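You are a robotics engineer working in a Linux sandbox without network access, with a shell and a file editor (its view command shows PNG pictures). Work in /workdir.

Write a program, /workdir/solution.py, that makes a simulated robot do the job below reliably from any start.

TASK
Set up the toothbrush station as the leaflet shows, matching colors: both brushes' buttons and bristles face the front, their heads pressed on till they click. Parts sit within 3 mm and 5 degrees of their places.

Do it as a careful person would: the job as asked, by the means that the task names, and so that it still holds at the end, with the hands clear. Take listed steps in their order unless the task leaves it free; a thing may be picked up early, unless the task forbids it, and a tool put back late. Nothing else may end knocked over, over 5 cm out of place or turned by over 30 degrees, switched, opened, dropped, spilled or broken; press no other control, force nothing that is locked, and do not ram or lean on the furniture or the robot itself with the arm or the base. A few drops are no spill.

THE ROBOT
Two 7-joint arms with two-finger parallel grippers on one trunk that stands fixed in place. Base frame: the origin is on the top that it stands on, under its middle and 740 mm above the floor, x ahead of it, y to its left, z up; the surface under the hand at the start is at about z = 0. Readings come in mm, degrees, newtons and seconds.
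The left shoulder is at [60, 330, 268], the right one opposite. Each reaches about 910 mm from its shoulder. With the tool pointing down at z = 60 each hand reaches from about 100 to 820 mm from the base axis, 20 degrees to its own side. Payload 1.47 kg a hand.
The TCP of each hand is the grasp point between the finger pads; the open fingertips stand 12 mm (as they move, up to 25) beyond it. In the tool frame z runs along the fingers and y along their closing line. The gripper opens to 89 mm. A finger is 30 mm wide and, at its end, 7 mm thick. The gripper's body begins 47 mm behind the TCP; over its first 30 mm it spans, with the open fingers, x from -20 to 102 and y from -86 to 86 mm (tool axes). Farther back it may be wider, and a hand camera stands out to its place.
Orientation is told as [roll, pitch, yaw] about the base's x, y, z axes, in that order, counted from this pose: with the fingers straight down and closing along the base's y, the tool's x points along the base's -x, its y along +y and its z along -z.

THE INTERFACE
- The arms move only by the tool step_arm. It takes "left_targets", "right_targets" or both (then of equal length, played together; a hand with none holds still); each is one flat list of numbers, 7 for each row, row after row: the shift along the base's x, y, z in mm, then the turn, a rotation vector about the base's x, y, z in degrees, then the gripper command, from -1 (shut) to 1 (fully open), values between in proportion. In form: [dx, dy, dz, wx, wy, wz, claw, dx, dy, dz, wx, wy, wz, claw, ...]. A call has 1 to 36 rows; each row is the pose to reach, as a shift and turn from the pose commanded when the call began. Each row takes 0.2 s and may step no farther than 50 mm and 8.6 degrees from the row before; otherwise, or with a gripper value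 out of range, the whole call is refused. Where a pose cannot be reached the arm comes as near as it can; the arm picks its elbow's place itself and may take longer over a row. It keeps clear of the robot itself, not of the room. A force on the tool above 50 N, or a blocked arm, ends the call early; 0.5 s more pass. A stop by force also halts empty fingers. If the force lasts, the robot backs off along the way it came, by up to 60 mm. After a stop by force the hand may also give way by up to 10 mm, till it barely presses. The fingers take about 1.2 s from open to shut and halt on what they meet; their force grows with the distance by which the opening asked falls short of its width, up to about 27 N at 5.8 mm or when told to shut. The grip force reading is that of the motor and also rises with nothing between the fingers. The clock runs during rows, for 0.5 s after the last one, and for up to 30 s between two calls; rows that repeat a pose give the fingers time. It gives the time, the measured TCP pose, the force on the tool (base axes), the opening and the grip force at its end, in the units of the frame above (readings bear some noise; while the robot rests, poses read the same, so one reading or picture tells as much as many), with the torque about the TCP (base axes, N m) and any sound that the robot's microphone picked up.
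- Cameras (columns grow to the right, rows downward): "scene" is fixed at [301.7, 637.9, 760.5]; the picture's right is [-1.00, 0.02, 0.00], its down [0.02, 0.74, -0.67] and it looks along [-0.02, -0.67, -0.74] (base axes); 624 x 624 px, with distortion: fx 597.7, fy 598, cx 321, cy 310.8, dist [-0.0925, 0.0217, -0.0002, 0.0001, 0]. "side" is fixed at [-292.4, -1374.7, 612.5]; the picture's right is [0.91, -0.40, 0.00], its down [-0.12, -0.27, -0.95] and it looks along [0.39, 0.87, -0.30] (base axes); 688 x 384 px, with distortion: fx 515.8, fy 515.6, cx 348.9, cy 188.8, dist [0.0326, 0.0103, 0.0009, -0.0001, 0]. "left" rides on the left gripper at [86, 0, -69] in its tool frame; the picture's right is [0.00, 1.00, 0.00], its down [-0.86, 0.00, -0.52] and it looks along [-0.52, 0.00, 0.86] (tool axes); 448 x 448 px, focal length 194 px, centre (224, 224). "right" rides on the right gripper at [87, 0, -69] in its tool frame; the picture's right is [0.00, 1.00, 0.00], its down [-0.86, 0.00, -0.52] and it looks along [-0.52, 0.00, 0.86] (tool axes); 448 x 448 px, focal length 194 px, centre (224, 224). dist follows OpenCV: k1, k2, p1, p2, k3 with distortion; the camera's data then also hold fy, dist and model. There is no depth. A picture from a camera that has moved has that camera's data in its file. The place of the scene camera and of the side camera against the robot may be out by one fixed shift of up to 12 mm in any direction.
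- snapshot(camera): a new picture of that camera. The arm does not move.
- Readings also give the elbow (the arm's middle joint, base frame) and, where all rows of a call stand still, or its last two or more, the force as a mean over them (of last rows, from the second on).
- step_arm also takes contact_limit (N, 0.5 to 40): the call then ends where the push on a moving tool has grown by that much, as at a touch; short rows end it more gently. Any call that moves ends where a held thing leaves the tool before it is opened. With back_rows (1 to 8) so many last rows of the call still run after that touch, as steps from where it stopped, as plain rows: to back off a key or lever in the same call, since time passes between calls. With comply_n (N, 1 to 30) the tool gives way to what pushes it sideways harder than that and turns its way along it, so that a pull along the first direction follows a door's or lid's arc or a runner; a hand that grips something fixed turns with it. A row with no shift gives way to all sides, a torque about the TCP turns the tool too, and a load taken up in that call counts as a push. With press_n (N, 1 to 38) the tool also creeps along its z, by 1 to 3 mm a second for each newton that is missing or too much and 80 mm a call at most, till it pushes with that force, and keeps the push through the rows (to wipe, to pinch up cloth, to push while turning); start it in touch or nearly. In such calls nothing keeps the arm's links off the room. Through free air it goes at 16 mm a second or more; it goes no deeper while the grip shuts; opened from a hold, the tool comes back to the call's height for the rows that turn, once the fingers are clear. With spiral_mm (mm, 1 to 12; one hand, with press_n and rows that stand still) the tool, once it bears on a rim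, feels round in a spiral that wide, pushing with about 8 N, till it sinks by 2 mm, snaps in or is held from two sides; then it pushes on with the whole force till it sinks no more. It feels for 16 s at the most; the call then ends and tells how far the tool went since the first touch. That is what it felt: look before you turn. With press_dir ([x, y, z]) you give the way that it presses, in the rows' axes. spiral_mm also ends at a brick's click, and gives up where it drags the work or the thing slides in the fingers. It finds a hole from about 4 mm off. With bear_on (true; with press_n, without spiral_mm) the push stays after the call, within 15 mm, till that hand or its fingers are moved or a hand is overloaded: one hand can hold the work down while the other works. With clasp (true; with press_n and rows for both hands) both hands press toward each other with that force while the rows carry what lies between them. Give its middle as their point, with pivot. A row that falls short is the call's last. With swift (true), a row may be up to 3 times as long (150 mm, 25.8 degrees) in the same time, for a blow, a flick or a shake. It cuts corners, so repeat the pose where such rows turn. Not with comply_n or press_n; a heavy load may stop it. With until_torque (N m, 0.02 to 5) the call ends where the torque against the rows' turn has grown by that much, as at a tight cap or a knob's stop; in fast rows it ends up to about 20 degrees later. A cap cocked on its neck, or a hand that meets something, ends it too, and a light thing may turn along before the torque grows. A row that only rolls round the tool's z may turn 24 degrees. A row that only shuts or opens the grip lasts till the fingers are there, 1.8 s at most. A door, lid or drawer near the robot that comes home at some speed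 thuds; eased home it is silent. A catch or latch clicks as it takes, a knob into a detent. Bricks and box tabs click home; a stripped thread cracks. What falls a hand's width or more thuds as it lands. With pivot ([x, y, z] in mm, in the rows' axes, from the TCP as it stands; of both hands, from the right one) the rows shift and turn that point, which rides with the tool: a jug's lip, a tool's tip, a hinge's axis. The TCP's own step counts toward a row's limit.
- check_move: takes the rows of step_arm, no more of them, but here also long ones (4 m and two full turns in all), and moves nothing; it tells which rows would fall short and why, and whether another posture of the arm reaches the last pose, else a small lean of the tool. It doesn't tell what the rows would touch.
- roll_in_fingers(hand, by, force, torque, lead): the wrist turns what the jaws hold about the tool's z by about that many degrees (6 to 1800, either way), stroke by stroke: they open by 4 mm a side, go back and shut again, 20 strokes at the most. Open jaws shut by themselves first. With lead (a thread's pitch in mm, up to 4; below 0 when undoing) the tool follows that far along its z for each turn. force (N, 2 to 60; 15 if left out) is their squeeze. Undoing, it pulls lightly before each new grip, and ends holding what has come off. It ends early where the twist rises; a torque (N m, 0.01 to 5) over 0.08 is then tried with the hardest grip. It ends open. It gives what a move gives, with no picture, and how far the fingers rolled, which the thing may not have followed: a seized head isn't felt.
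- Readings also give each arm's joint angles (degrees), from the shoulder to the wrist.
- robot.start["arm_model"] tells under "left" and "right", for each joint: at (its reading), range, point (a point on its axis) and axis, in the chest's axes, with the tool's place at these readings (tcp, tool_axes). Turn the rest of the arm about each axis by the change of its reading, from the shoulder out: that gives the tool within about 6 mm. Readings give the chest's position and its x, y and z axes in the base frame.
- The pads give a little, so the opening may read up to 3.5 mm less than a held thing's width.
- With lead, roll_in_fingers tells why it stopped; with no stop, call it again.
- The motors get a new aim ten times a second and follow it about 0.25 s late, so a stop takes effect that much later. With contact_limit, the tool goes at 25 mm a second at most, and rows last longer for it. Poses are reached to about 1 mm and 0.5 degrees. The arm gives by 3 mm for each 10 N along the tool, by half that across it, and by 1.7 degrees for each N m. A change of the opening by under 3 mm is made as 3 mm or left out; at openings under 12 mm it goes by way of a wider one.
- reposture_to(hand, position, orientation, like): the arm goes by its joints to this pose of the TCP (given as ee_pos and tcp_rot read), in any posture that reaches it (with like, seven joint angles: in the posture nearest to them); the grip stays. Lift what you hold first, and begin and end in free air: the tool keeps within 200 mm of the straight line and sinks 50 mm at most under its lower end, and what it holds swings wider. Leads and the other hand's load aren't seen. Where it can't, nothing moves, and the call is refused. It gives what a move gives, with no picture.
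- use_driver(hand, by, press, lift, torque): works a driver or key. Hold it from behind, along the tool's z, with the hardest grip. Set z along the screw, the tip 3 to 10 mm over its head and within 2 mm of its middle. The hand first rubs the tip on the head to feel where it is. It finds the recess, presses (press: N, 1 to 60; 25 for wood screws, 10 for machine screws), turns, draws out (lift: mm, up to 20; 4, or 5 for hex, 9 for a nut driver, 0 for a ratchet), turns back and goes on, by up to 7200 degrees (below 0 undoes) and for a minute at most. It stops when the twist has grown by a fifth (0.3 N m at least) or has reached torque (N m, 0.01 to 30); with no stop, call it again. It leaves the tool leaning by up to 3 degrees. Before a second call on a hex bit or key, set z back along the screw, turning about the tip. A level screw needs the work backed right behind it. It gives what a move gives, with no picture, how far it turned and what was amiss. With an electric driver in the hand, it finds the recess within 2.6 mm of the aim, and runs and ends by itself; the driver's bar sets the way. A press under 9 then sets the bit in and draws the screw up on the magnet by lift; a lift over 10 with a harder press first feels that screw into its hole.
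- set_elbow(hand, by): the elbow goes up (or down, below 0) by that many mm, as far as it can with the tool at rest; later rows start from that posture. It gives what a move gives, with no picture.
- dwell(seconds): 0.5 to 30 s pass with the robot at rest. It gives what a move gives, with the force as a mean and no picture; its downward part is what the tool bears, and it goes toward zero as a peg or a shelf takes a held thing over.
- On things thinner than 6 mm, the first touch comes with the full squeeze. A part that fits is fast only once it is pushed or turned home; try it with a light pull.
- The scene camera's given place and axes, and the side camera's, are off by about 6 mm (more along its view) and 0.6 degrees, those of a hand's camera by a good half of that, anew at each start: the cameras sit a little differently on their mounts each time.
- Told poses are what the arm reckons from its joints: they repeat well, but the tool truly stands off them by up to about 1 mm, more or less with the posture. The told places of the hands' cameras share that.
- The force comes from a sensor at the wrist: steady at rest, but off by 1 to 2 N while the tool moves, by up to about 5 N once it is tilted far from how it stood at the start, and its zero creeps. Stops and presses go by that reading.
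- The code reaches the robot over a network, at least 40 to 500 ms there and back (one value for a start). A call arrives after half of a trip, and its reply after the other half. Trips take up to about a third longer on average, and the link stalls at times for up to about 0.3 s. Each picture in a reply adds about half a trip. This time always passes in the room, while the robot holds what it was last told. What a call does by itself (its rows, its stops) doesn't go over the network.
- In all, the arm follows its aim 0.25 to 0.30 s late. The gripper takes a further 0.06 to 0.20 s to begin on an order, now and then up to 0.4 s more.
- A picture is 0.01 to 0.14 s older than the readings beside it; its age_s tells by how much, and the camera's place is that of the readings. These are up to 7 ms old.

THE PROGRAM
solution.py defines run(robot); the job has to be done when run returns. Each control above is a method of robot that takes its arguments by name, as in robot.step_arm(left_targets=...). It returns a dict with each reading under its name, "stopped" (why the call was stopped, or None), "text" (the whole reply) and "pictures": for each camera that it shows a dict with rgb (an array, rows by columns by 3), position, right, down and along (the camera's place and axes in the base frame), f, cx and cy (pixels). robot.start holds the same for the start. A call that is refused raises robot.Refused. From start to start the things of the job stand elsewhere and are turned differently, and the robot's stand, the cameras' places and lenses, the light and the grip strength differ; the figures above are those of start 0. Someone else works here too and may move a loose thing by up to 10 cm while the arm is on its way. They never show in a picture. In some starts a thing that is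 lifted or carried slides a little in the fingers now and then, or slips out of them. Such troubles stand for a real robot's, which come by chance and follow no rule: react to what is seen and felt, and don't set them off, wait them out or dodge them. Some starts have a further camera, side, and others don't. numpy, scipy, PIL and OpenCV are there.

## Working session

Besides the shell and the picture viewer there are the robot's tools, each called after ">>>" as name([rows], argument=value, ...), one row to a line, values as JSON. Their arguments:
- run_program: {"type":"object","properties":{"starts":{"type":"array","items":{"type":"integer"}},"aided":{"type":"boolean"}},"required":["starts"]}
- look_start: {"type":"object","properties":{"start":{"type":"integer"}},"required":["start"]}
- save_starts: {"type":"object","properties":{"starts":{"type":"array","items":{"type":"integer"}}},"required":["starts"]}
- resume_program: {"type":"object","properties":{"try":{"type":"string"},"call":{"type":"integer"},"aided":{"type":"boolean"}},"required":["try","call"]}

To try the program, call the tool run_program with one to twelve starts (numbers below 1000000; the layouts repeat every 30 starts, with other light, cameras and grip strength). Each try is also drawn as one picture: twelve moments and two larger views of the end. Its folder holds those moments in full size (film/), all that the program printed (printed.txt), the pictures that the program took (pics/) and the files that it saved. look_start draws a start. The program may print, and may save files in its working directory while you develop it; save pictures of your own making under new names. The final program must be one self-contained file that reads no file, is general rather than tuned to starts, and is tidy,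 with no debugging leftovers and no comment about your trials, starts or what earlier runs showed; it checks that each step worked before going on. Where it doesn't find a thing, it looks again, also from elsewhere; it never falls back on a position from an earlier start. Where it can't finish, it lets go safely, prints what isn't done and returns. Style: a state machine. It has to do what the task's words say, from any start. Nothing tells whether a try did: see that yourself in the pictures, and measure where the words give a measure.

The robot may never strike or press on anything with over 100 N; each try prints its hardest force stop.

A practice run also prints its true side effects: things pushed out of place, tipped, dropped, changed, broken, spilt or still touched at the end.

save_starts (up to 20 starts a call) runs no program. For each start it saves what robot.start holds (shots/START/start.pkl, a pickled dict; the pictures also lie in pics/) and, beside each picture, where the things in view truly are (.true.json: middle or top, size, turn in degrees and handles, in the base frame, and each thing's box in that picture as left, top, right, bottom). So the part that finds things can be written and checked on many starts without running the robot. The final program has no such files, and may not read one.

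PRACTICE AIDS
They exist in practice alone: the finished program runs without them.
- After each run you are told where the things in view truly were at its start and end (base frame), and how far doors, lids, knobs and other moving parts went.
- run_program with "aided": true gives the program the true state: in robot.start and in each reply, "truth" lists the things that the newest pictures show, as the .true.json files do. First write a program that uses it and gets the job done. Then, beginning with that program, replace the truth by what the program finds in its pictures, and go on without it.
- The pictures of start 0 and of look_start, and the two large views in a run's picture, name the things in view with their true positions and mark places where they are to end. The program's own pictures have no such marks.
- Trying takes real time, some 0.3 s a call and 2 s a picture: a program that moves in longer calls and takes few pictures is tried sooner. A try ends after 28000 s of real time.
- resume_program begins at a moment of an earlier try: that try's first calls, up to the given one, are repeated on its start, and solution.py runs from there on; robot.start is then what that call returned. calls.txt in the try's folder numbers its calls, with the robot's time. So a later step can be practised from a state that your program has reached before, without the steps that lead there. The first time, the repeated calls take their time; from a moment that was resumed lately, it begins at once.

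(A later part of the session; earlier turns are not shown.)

```bash
cd /workdir; cat src/f_plan.py
```

```text
# ---------------------------------------------------------------------- planning

PITCHES = (0, *(sign * pitch for pitch in (10, 20, 30, 45, 60, 75, 90, 105, 120, 135) for sign in (1, -1)))
STEEPEST = 62
AMPLE = 25.0

# Where a part is to go: its pose there, the way in and the distances of a Seat, and a cost.
Goal = namedtuple("Goal", "pose way length hover cost")

# How an arm takes a part and brings it to a goal: the tool's pose in the part's frame, the opening before
# and after, the spin of a round part on the way, and how far short of the goal it is let go.
Plan = namedtuple("Plan", "arm part hold grip opening goal spin release short")


class Shape:
    """What moves with a tool: the gripper at some opening and, as a box, a part that it holds."""

    def __init__(self, opening, part=None, held=None, hand=True):
        solids = list(gripper(round(opening))) if hand else []
        if part:
            solids.append(block(*zip(part.low, part.high), "hidden", place=held, step=50))
        self.normals, self.offsets = np.vstack([s.normals for s in solids]), np.concatenate([s.offsets for s in solids])
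        self.starts = np.cumsum([0] + [len(s.offsets) for s in solids[:-1]])
        self.points = np.vstack([points for s in solids for points in (s.corners, s.points)])
        self.low, self.high = self.points.min(0) - AMPLE, self.points.max(0) + AMPLE

    def clearance(self, tools, cloud, walls=(), enough=0.0):
        """The least gap, over these tool poses, to a cloud of points and to walls. It gives up below enough."""
        least = AMPLE
        for tool in tools:
            local = apply(inverse(tool), cloud)
            local = local[((local > self.low) & (local < self.high)).all(1)]
            if len(local):
                least = min(least, np.maximum.reduceat(local @ self.normals.T - self.offsets, self.starts, 1).min())
            points = apply(tool, self.points)
            least = min([least] + [wall.room(points).min() for wall in walls])
            if least < enough:
                break
        return least


bare_hand = lru_cache(None)(Shape)


@lru_cache(None)
def grips(part):
    """Each way to hold a part: the hold, the tool's pose in the part's frame and a cost."""
    return [(hold, pose(hold.at) @ spin(Z, yaw) @ spin(Y, pitch) @ DOWN @ pose(Z * (hold.depth - tip_reach(hold.width))),
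             hold.cost + abs(nearest_turn(2 * yaw)) / 40 * part.faced + abs(pitch) / (8 if pitch > 0 else 12))
            for hold in part.holds for yaw in hold.yaws or range(0, 360, 15) for pitch in PITCHES]


def backed(tool, by):
    return tool @ pose(-Z * by)


def raised(tool, by):
    return pose(Z * by) @ tool


def bite(part, grip, opening):
    """How far the fingertips go past the part's nearest point."""
    return tip_reach(opening) - apply(inverse(grip), part.corners)[:, 2].min()


def look_distance(part, grip, opening):
    """From how far back the hand looks at a part before it takes it."""
    return max(75, bite(part, grip, opening) + 45)


def crowding(clearance):
    return max(0, 9 - clearance)


class Planner:
    """Chooses grips and paths that keep clear of all that is known."""

    def __init__(self, scene, arms):
        self.scene, self.arms = scene, arms
        self.failures = Counter()

    def cloud(self, things):
        return np.vstack([np.zeros((0, 3))] + [apply(t.pose, t.cloud()) for t in things
                                               if t is not self.scene.board and not t.holder])

    @cached_property
    def posts(self):
        """The arms' own feet and the mast between them."""
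        posts = [lathe([(0, 72), (260, 72)], "hidden", pose(arm.shoulder * (1, 1, 0)), 12) for arm in self.arms]
        return posts + [block((-60, 100), (-45, 45), (0, 130), "hidden", step=500)]

    def shape(self, arm):
        held = next((part for part in self.scene.parts if part.holder is arm), None)
        return Shape(max(arm.gap, arm.opening), held, held and held.pose)

    def clear_above(self, arm, tool):
        """The lowest pose from this one up that the arm reaches and that is well clear of all, or None."""
        shape, cloud = self.shape(arm), self.cloud(self.scene.known())
        higher = (raised(tool, by) for by in range(0, 200, 20))
        return next((t for t in higher if arm.strain(t) < 20 and shape.clearance([t], cloud, self.scene.walls) > 22), None)

    def route(self, arm, goal, lowest, stride):
        """A path from where the arm is: up, across at the lowest height that is clear, and down to the goal."""
        shape = self.shape(arm)
        cloud, sweep, best = self.cloud(self.scene.known()), arm.sweep(arm.aim, goal, stride, present=True), None
        for height in np.arange(max(lowest, min(arm.aim[2, 3], goal[2, 3])), 460, 15):
            path = [raised(tool, max(0, height - tool[2, 3])) for tool in sweep]
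            clearance = shape.clearance(path, cloud, self.scene.walls, best[0] if best else 0)
            if best is None or clearance > best[0]:
                best = clearance if np.isfinite([arm.strain(tool) for tool in path]).all() else min(clearance, 5), path
            if best[0] > 20:
                break
        path = best[1] if best else sweep
        return [path[0], *path, path[-1], goal]

    def seat_goals(self, part):
        seat = part.seat
        way = self.scene.base.pose[:3, :3] @ seat.way
        return [Goal(raised(self.scene.seat_pose(part), seat.lift), way, seat.length, seat.hover, 0)]

    def free_goals(self, part, near, turn=SAME):
        """Free places on the board to set a part down, turned like this, the nearest first."""
        grid = np.array([(x, y, 0) for x in range(-120, 121, 20) for y in range(-340, 341, 20)])
        spots = apply(self.scene.board.pose, grid)
        lane = apply(self.scene.base.pose, [(x, y, 0) for x in (-90, -130) for y in (-50, 0, 50)])
        taken = np.vstack([self.cloud(self.scene.known(part))[::5], lane])[:, :2]
        room = np.linalg.norm(spots[:, None, :2] - taken, axis=2).min(1) - np.ptp(apply(turn, part.corners)[:, :2], axis=0).max() / 2
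        costs = np.where(room > 25, np.maximum(0, 70 - room) / 3 + np.linalg.norm(spots - near, axis=1) / 40, np.inf)
        rest = pose((*-apply(turn, part.middle)[:2], 0.5 - apply(turn, part.corners)[:, 2].min())) @ turn
        goals = []
        while len(goals) < 4 and np.isfinite(costs).any():
            best = costs.argmin()
            goals.append(Goal(pose(spots[best]) @ rest, -Z, 0, 25, costs[best]))
            costs[np.linalg.norm(spots - spots[best], axis=1) < 70] = np.inf
        return goals

    def takings(self, part):
        """Each way for an arm to come at a part as it rests, with a cost."""
        floor = self.scene.floor(part.centre)
        for hold, grip, cost in grips(part):
            tool = part.pose @ grip
            if tool[2, 2] > -np.cos(np.radians(STEEPEST)) or abs(tool[2, 1]) > 0.3:
                continue
            tips = [(x, y * (hold.width / 2 + 14), tip_reach(hold.width)) for x in (-15, 15) for y in (-1, 1)]
            lowest, height = apply(tool, tips)[:, 2].min(), apply(part.pose, hold.at)[2]
            if lowest < floor + 2.5:
                tool, lowest = raised(tool, floor + 2.5 - lowest), floor + 2.5
            lever = abs(hold.at[2] - part.middle[2]) * np.sin(np.radians(lean(part.pose)))
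            if lowest < height - 2:
                for arm in self.arms:
                    total = cost + 0.3 * lever + 30 * abs(tool[2, 1]) + self.failures[part, arm, hold]
                    total += arm.strain(tool) + max(0, -arm.side * tool[1, 3]) / 50
                    yield total, Plan(arm, part, hold, inverse(part.pose) @ tool, *[None] * 5)

    def openings(self, plan, cloud):
        """The taking with the opening that keeps best clear of all else, if one does."""
        tool, options = plan.part.pose @ plan.grip, []
        for margin, cost in ((16, 0), (9, 3)):
            opening = min(plan.hold.width + margin, WIDE_OPEN)
            way = [backed(tool, by) for by in np.arange(0, look_distance(plan.part, plan.grip, opening), 12)]
            clearance = bare_hand(round(opening)).clearance(way, cloud, enough=2.5)
            if clearance >= 2.5 and self.fits(plan, opening, way):
                options.append((cost + crowding(clearance), plan._replace(opening=opening)))
        lift = [raised(tool, by) for by in range(0, 200, 20)]
        if options and bare_hand(round(plan.hold.width)).clearance(lift, cloud, enough=2) >= 2:
            yield min(options, key=lambda option: option[0])

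    def fits(self, plan, opening, way):
        """Whether the open hand passes the part itself, the walls and the robot's own feet."""
        own = apply(plan.part.pose, plan.part.cloud())
        return bare_hand(round(opening)).clearance(way[:1], own, self.scene.walls + self.posts, 1) >= 1

    def bringings(self, plan, goals):
        """The plan with each goal and each spin that the part may have there, with a cost."""
        part, arm = plan.part, plan.arm
        start = arm.posture(arm.aim if part.holder else part.pose @ plan.grip)[1]
        for goal in goals:
            spins = range(0, 360, 15 if goal.length else 30) if not (part.faced and goal.length) else [0]
            for angle in spins:
                tool = goal.pose @ spin(Z, angle) @ plan.grip
                if tool[2, 2] < -np.cos(np.radians(STEEPEST)):
                    yaw = arm.posture(tool)[1]
                    facing = abs(nearest_turn(angle if part.faced else yaw)) / 45
                    yield goal.cost + arm.strain(tool) + abs(yaw - start) / 60 + facing, plan._replace(goal=goal, spin=angle)

    def releases(self, plan, cloud):
        """The plan with the way of letting go that keeps best clear of all else, if one does."""
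        goal, width, walls = plan.goal, plan.hold.width, self.scene.walls
        seated = goal.pose @ spin(Z, plan.spin) @ plan.grip
        drops = goal.way[2] < -0.9 and not plan.part.clicks
        for margin, short, cost in ((14, 0, 0), (8, 0, 1), (4.5, 0, 3), (4.5, 4, 4), (4.5, 8.5, 5)):
            if short and not (drops and short < goal.length - 6):
                return
            tool = pose(-goal.way * short) @ seated
            way_in = [pose(-goal.way * out) @ tool for out in np.arange(0, goal.hover + 20, 15)]
            way_out = [backed(tool, by) for by in range(0, 80, 15)]
            clearance = bare_hand(round(width + margin)).clearance(way_out, cloud, walls, 1.5)
            if clearance >= 1.5 and bare_hand(round(width)).clearance(way_in, cloud, walls, 1.5) >= 1.5:
                yield cost + crowding(clearance) / 2, plan._replace(release=min(width + margin, WIDE_OPEN), short=short)
                return

    def is_in_reach(self, plan):
        arm, part = plan.arm, plan.part
        end = plan.goal.pose @ spin(Z, plan.spin) @ plan.grip
        hover, rows, start = pose(-plan.goal.way * plan.goal.hover) @ end, [], arm.aim
        if not part.holder:
            tool = part.pose @ plan.grip
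            look = backed(tool, look_distance(part, plan.grip, plan.opening))
            rows, start = arm.sweep(arm.aim, raised(look, 80), 50, present=True)[6::6] + [look, tool], tool
        across = arm.sweep(raised(start, 100), raised(hover, 50), 50, present=bool(part.holder))
        return arm.reaches(rows + across[::6] + [hover, end])

    def plan(self, part, goals, limit, held=None):
        """The best plan that costs no more than limit, or None. With held, that plan's grip is kept."""
        cloud, order, checks, released = self.cloud(self.scene.known(part)), itertools.count(), 0, {}
        queue = [(cost, next(order), 0, plan) for cost, plan in self.takings(part)] if not held else [(0, -1, 1, held)]
        heapq.heapify(queue)
        while queue and queue[0][0] <= limit and checks < 12:
            cost, _, stage, plan = heapq.heappop(queue)
            if stage == 0:
                onward = self.openings(plan, cloud)
            elif stage == 1:
                onward = self.bringings(plan, goals)
            elif stage == 2:
                key = np.round(plan.goal.pose @ spin(Z, plan.spin) @ plan.grip + 1e-4, 2).tobytes(), plan.hold
                if key not in released:
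                    released[key] = [(more, done.release, done.short) for more, done in self.releases(plan, cloud)]
                onward = [(more, plan._replace(release=release, short=short)) for more, release, short in released[key]]
            elif self.is_in_reach(plan):
                return plan
            else:
                onward, checks = [], checks + 1
            for more, further in onward:
                heapq.heappush(queue, (cost + more, next(order), stage + 1, further))
        return None

    def in_the_way(self, part):
        """The loose parts that stand near a part or near its way into the seat, the nearest first."""
        seat, box = part.seat, Shape(0, part, SAME, hand=False)
        way_in = [self.scene.seat_pose(part) @ pose(-seat.way * out) for out in np.arange(0, seat.hover + 20, 15)]
        gaps = {}
        for other in self.scene.known(part, self.scene.board, self.scene.base):
            if not other.placed:
                cloud = self.cloud([other])
                gaps[other] = (box.clearance(way_in, cloud) - AMPLE * 0.6,
                               min(np.linalg.norm(cloud - at, axis=1).min() for at in (part.centre, way_in[0][:3, 3])))
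        return ([other for other, (gap, _) in gaps.items() if gap < 0],
                sorted((other for other, (_, gap) in gaps.items() if gap < 90), key=lambda other: gaps[other][1]))

    def next_step(self, part):
        """A plan that seats a part or, failing that, one that makes it easier: it or a neighbour is set elsewhere."""
        blocking, near = self.in_the_way(part)
        def aside(thing, turn=SAME):
            return thing, self.free_goals(thing, thing.centre, turn), 90
        def options():
            yield from map(aside, blocking)
            yield part, self.seat_goals(part), 30
            if lean(part.pose) > 20:
                yield aside(part)
            yield from map(aside, near)
            yield part, self.seat_goals(part), 90
            yield aside(part, SAME if lean(part.pose) < 120 else spin(Y, 90))
        return next(filter(None, (self.plan(*option) for option in options())), None)
```

```bash
cd /workdir; cat src/g_job.py
```

```text
# ---------------------------------------------------------------------- the job

CRUISE = 225
TOUCH = 6
PRESSES = (16, 24, 32)
TRIES_A_PART = 12

# Where a hand stands to look the board over, from the base and toward its own side: x, y, z, yaw, pitch.
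OUTLOOKS = ((-100, 250, 260, 15, 0), (-160, 110, 235, 5, -25), (-40, 60, 235, 90, 0), (-60, 190, 240, 170, 0))
# Where it stands to look round one place.
CLOSE_LOOKS = ((-40, 0, 225, 20, 0), (0, -40, 225, 90, 0), (40, 0, 225, 170, 0))
# Where a part that meets its seat's rim is tried next, in mm along and across the line of sight.
HOPS = 1.8 * np.array([(0, 0), (0, 0), (1, 0), (-1, 0), (0.5, 0.9), (-0.5, -0.9), (0.5, -0.9), (-0.5, 0.9), (2, 0),
                       (-2, 0), (0, 0), (1.5, 0.9), (-1.5, -0.9), (1.5, -0.9), (-1.5, 0.9), (3, 0), (-3, 0)])


class Job:
    """The state machine. Each state is a method that gives the next state, or None at the end."""

    def __init__(self, robot):
        self.robot, readings = robot, dict(robot.start)
        self.arms = [Arm(robot, readings, "right", -1), Arm(robot, readings, "left", 1)]
        self.scene = Scene()
        self.planner = Planner(self.scene, self.arms)
        self.views = [self.view(arm, robot.start["pictures"][arm.name]) for arm in self.arms]
        self.plan, self.pickup, self.ending, self.surveyed = None, 0, False, False
        self.tries, self.searches, self.setbacks = Counter(), Counter(), Counter()

    def run(self):
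        state = self.find_station
        while state:
            try:
                state = state()
            except (Halted, self.robot.Refused):
                state = self.recover

    # ------------------------------------------------------------------ what the states share

    @property
    def held(self):
        return next((part for part in self.scene.parts if part.holder), None)

    def view(self, arm, picture):
        return View(arm.camera, picture, arm.tool, [(gripper(round(each.gap)), each.tool) for each in self.arms])

    def look(self, arm):
        reply = self.robot.snapshot(camera=arm.name)
        arm.readings.update(reply)
        return self.view(arm, reply["pictures"][arm.name])

    def park(self, arm):
        rest = tool_pose((330, 400 * arm.side, 380), 50 * arm.side)
        if distance(arm.aim, rest) > 10:
            arm.move(self.planner.route(arm, rest, CRUISE, 45))

    def go(self, arm, goal, lowest=CRUISE, stride=45):
        """Brings a hand to a pose, with the other arm out of its way."""
        self.park(next(other for other in self.arms if other is not arm))
        arm.move(self.planner.route(arm, goal, lowest, stride), stride)
        arm.lift_elbow()

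    def views_round(self, arm, centre, outlooks):
        """Pictures from those of these places round a centre that the arm reaches."""
        for x, y, z, yaw, pitch in outlooks:
            tool = tool_pose((centre[0] + x, centre[1] + y * arm.side, z), yaw * arm.side, pitch)
            tool = self.planner.clear_above(arm, tool)
            if tool is not None:
                self.go(arm, tool)
                yield self.look(arm)

    def goal(self):
        """The plan's goal; a seat is taken from where it was seen last."""
        return self.planner.seat_goals(self.plan.part)[0] if self.plan.goal.length else self.plan.goal

    def tool_at(self, out):
        """The tool's pose with the held part so far out from its goal."""
        goal = self.goal()
        return pose(-goal.way * out) @ goal.pose @ spin(Z, self.plan.spin) @ inverse(self.plan.part.pose)

    def still_out(self):
        return float((self.tool_at(0) - self.plan.arm.tool)[:3, 3] @ self.goal().way)

    def has_slipped(self):
        return self.plan.arm.gap < min(self.plan.hold.width / 2, 9)

    def let_go(self, opening):
        """Opens the fingers, leaves the part where they held it, and draws the hand back."""
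        arm, part = self.plan.arm, self.plan.part
        if part.holder:
            part.pose, part.holder, part.pivot = arm.tool @ part.pose, None, part.middle
        arm.set_opening(opening)
        arm.move([backed(arm.aim, 15), backed(arm.aim, 72)], 25)

    # ------------------------------------------------------------------ finding things

    def find_station(self):
        """Finds the board and the base in the first pictures, or else in further ones from high up."""
        scene = self.scene
        for arm in (*self.arms, None):
            scene.find_board(self.views)
            if scene.board.pose is not None and scene.locate(scene.base, self.views, square(scene.board.centre, BOARD_HALF)):
                scene.calibrate(self.views, [scene.board, scene.base], (10, 6, 3, 1.5))
                return self.survey
            if arm:
                arm.move([tool_pose((300, 170 * arm.side, 380))])
                self.views.append(self.look(arm))
        return self.finish

    def survey(self):
        """Looks the board over with each hand, learns how the cameras sit, and finds the parts."""
        scene = self.scene
        for arm in self.arms:
            self.views += self.views_round(arm, scene.base.centre, OUTLOOKS)
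        scene.calibrate(self.views, [scene.base], (10, 6, 3, 1.5))
        for part in scene.missing():
            scene.locate(part, self.views, square(scene.board.centre, BOARD_HALF + (70, 30)))
        scene.calibrate(self.views, scene.known(scene.board), (2.5, 1.5))
        self.surveyed = True
        return self.choose

    def find(self):
        """Looks for a missing thing: round where it was seen last, then all over the board."""
        scene = self.scene
        thing = min(scene.missing(), key=lambda t: self.searches[t])
        arms, views = [self.held.holder] if self.held else self.arms, []
        self.searches[thing] += 1
        if thing in scene.last_seen and self.searches[thing] == 1:
            centre = scene.last_seen[thing][:3, 3]
            arm = min(arms, key=lambda a: a.strain(tool_pose((*centre[:2], CRUISE), 90 * a.side)))
            views, area = list(self.views_round(arm, centre, CLOSE_LOOKS)), square(centre, 200)
        else:
            centre = scene.board.centre + (40 - 45 * self.searches[thing] % 90, 0, 0)
            views = [view for arm in arms for view in self.views_round(arm, centre, OUTLOOKS)]
            area = square(scene.board.centre, BOARD_HALF + (130, 130))
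        for view in views:
            scene.notice_moves(view)
        for lost in scene.missing():
            if views and scene.locate(lost, views, area):
                self.searches[lost] = 0
        if not self.held:
            return self.choose
        if thing.pose is None:
            return self.find if self.searches[thing] < 3 else self.finish
        return self.replan

    # ------------------------------------------------------------------ one part

    def choose(self):
        """Plans for the first part in the leaflet's order that is not in its place."""
        scene = self.scene
        part = next((part for part in scene.parts if not part.placed), None)
        if self.ending:
            return self.finish
        needed = [thing for thing in scene.missing() if thing in (part, scene.base)]
        if any(self.searches[thing] < (4 if thing in needed else 2) for thing in scene.missing()):
            return self.find
        if part is None:
            return self.inspect
        self.tries[part] += 1
        self.setbacks.clear()
        self.plan = None if needed or self.tries[part] > TRIES_A_PART else self.planner.next_step(part)
        return self.approach if self.plan else self.finish

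    def approach(self):
        """Looks at the part from close by, as it may have been moved."""
        arm, part, scene = self.plan.arm, self.plan.part, self.scene
        arm.opening, before = self.plan.opening, part.pose
        self.go(arm, backed(part.pose @ self.plan.grip, look_distance(part, self.plan.grip, arm.opening)))
        view = self.look(arm)
        if not scene.confirm(part, view, LEVEL):
            scene.relocate(part, view)
            return self.choose
        if scene.notice_moves(view, part) or distance(before, part.pose) > 5 or angle_between(before, part.pose) > 12:
            return self.choose
        return self.grasp

    def grasp(self):
        """Feels its way down to the part, shuts the fingers and checks their gap."""
        plan, arm, part = self.plan, self.plan.arm, self.plan.part
        tool, engaged = part.pose @ plan.grip, self.scene.is_engaged(part)
        arm.move([backed(tool, bite(part, plan.grip, plan.opening) + out) for out in (35, 10)], 25)
        arm.push([tool], TOUCH)
        held = inverse(arm.tool) @ part.pose
        if distance(arm.tool, tool) < 3:
            arm.set_opening(0)
        if not plan.hold.width - 4 < arm.gap < plan.hold.width + 3.5:
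            self.planner.failures[part, arm, plan.hold] += 4
            self.scene.forget(part)
            self.let_go(plan.opening)
            return self.choose
        part.pose, part.holder, part.pivot = pose(-Y * apply(held, plan.hold.at)[1]) @ held, arm, np.array(plan.hold.at, float)
        self.pickup = arm.aim[2, 3]
        return self.insert if engaged and plan.goal.length else self.carry

    def carry(self):
        """Lifts the part clear and brings it before its goal."""
        lowest, self.pickup = self.pickup + 35, 0
        self.go(self.plan.arm, raised(self.tool_at(self.goal().hover), 20 * (1 + self.goal().way[2])), lowest, 30)
        return self.lose if self.has_slipped() else self.align

    def align(self):
        """Measures the part in the fingers and its goal in one picture."""
        plan, scene = self.plan, self.scene
        view = self.look(plan.arm)
        if self.has_slipped():
            return self.lose
        if not scene.follow_base(view) or scene.notice_moves(view, scene.base):
            return self.replan
        if not scene.measure_held(plan.part, view):
            return self.put_down if plan.goal.length else self.insert
        grip = inverse(plan.part.pose)
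        return self.replan if distance(grip, plan.grip) > 6 or angle_between(grip, plan.grip) > 5 else self.insert

    def replan(self):
        """Plans anew for the held part, after it has slid or something has moved."""
        plan, scene = self.plan, self.scene
        self.setbacks["replan"] += 1
        if scene.base.pose is None:
            return self.find
        if not plan.goal.length or self.setbacks["replan"] > 5 or plan.part.seat.on.pose is None:
            return self.put_down
        held = plan._replace(grip=inverse(plan.part.pose))
        self.plan = self.planner.plan(plan.part, self.planner.seat_goals(plan.part), 90, held) or plan
        return self.put_down if self.plan is plan else self.carry

    def put_down(self):
        """Plans to set the held part down at a free place, to be taken afresh."""
        plan, part = self.plan, self.plan.part
        self.setbacks["put down"] += 1
        held = plan._replace(grip=inverse(part.pose))
        for turn in (SAME, spin(Y, 90)) if self.setbacks["put down"] < 4 else ():
            self.plan = self.planner.plan(part, self.planner.free_goals(part, plan.arm.tool[:3, 3], turn), 120, held)
            if self.plan:
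                return self.carry
        self.plan = plan
        return self.finish

    def insert(self):
        """Feels the part into its seat, or down onto the board."""
        plan, arm, goal = self.plan, self.plan.arm, self.goal()
        sight = unit(np.cross(goal.way, np.cross(arm.tool[:3, :3] @ (-0.5, 0, 0.87), goal.way)))
        hop = pose(HOPS[self.setbacks["rim"]] @ (sight, np.cross(goal.way, sight)) * bool(goal.length))
        end = plan.short or -5
        reply = arm.push([hop @ self.tool_at(max(self.still_out(), end + 7)), hop @ self.tool_at(end)], TOUCH)
        if not reply["stopped"] and not plan.short:
            reply = arm.push([hop @ self.tool_at(-20)], TOUCH)
        plan.part.clicked |= plan.part.clicks and has_clicked(reply)
        if self.has_slipped():
            return self.lose
        if goal.length and self.still_out() > (goal.length - 3.5 if goal.way[2] < -0.9 else 3):
            return self.back_off
        return self.press if goal.length and plan.part.clicks else self.release

    def back_off(self):
        """The part has met its seat's rim: that tells how far it hangs out, and it is tried a little aside."""
        arm, part, goal = self.plan.arm, self.plan.part, self.goal()
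        early = self.still_out() - goal.length
        if 2 < early < 15:
            part.pose = inverse(arm.tool) @ pose(goal.way * early) @ arm.tool @ part.pose
        self.setbacks["rim"] += 1
        spent = self.setbacks["rim"] == len(HOPS)
        afresh = spent or early >= 15 or not HOPS[self.setbacks["rim"]].any()
        arm.move([pose(-goal.way * max(5, (goal.hover - self.still_out()) * afresh)) @ arm.aim], 20)
        if spent:
            self.setbacks["rim"] = 0
            return self.put_down
        return self.align if afresh else self.insert

    def press(self):
        """Presses a head on, harder each time, till it clicks."""
        arm, part = self.plan.arm, self.plan.part
        for limit in PRESSES:
            if not part.clicked:
                deeper = max(self.still_out(), 0) + 0.3 * limit + 2.5
                part.clicked = has_clicked(arm.push([pose(self.goal().way * deeper) @ arm.aim], limit))
        return self.release

    def release(self):
        plan, goal = self.plan, self.goal()
        self.let_go(plan.release)
        if goal.way[2] < -0.9:
            plan.part.pose = pose(Z * (goal.pose[2, 3] - plan.part.pose[2, 3])) @ plan.part.pose
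        else:
            plan.part.pose = raised(plan.part.pose, -plan.part.seat.lift)
        return self.verify

    def verify(self):
        """Looks whether the part has stayed where it was put, and is in its place."""
        part, scene = self.plan.part, self.scene
        view = self.look(self.plan.arm)
        steady = scene.follow_base(view)
        if not steady or not scene.confirm(part, view, SEATED if self.plan.goal.length else LEVEL):
            scene.forget(part)
        else:
            part.placed = scene.is_in_place(part, min(1.5, 0.5 * (self.tries[part] - 1)))
        scene.notice_moves(view, part)
        return self.choose

    def lose(self):
        """The part has left the fingers."""
        arm, part = self.plan.arm, self.plan.part
        part.pose, arm.opening = arm.tool @ part.pose, self.plan.release
        self.scene.forget(part)
        arm.set_opening(arm.opening)
        return self.choose

    # ------------------------------------------------------------------ trouble, and the end

    def recover(self):
        """A move was stopped, fell short or was refused."""
        self.tries["halts"] += 1
        if self.held and self.has_slipped():
            return self.lose
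        if self.tries["halts"] > 15:
            return self.give_up
        if self.held:
            self.setbacks["halt"] += 1
            return self.carry if self.setbacks["halt"] == 1 else self.put_down
        if self.plan:
            self.planner.failures[self.plan.part, self.plan.arm, self.plan.hold] += 8
        return self.choose if self.surveyed else self.find_station

    def give_up(self):
        """Sets down what is held before it ends."""
        first, self.ending = not self.ending, True
        return self.put_down if first and self.held else self.finish

    def inspect(self):
        """A last look at the whole station from the front."""
        scene, arm = self.scene, self.plan.arm
        for view in self.views_round(arm, scene.base.centre, [(-170, 0, 250, 10, -25)]):
            if scene.follow_base(view):
                scene.notice_moves(view, scene.base)
        self.tries["inspections"] += 1
        done = all(part.placed for part in scene.parts)
        return self.finish if done or self.tries["inspections"] > 3 else self.choose

    def finish(self):
        """Lowers and lets go of what is still held, takes the hands away and tells what is not done."""
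        for step in (self.lower, *(partial(self.park, arm) for arm in self.arms)):
            with suppress(Halted, self.robot.Refused):
                step()
        left = [part.name for part in self.scene.parts if not part.placed]
        print("Not in place: " + ", ".join(left) if left else "The toothbrush station is set up.")

    def lower(self):
        if self.held:
            arm = self.held.holder
            for _ in range(4):
                if arm.push([raised(arm.aim, -90)], TOUCH)["stopped"]:
                    break
            self.let_go(self.plan.release)


def has_clicked(reply):
    return bool(re.search("snap|click", str(reply.get("heard"))))


def run(robot):
    Job(robot).run()
```

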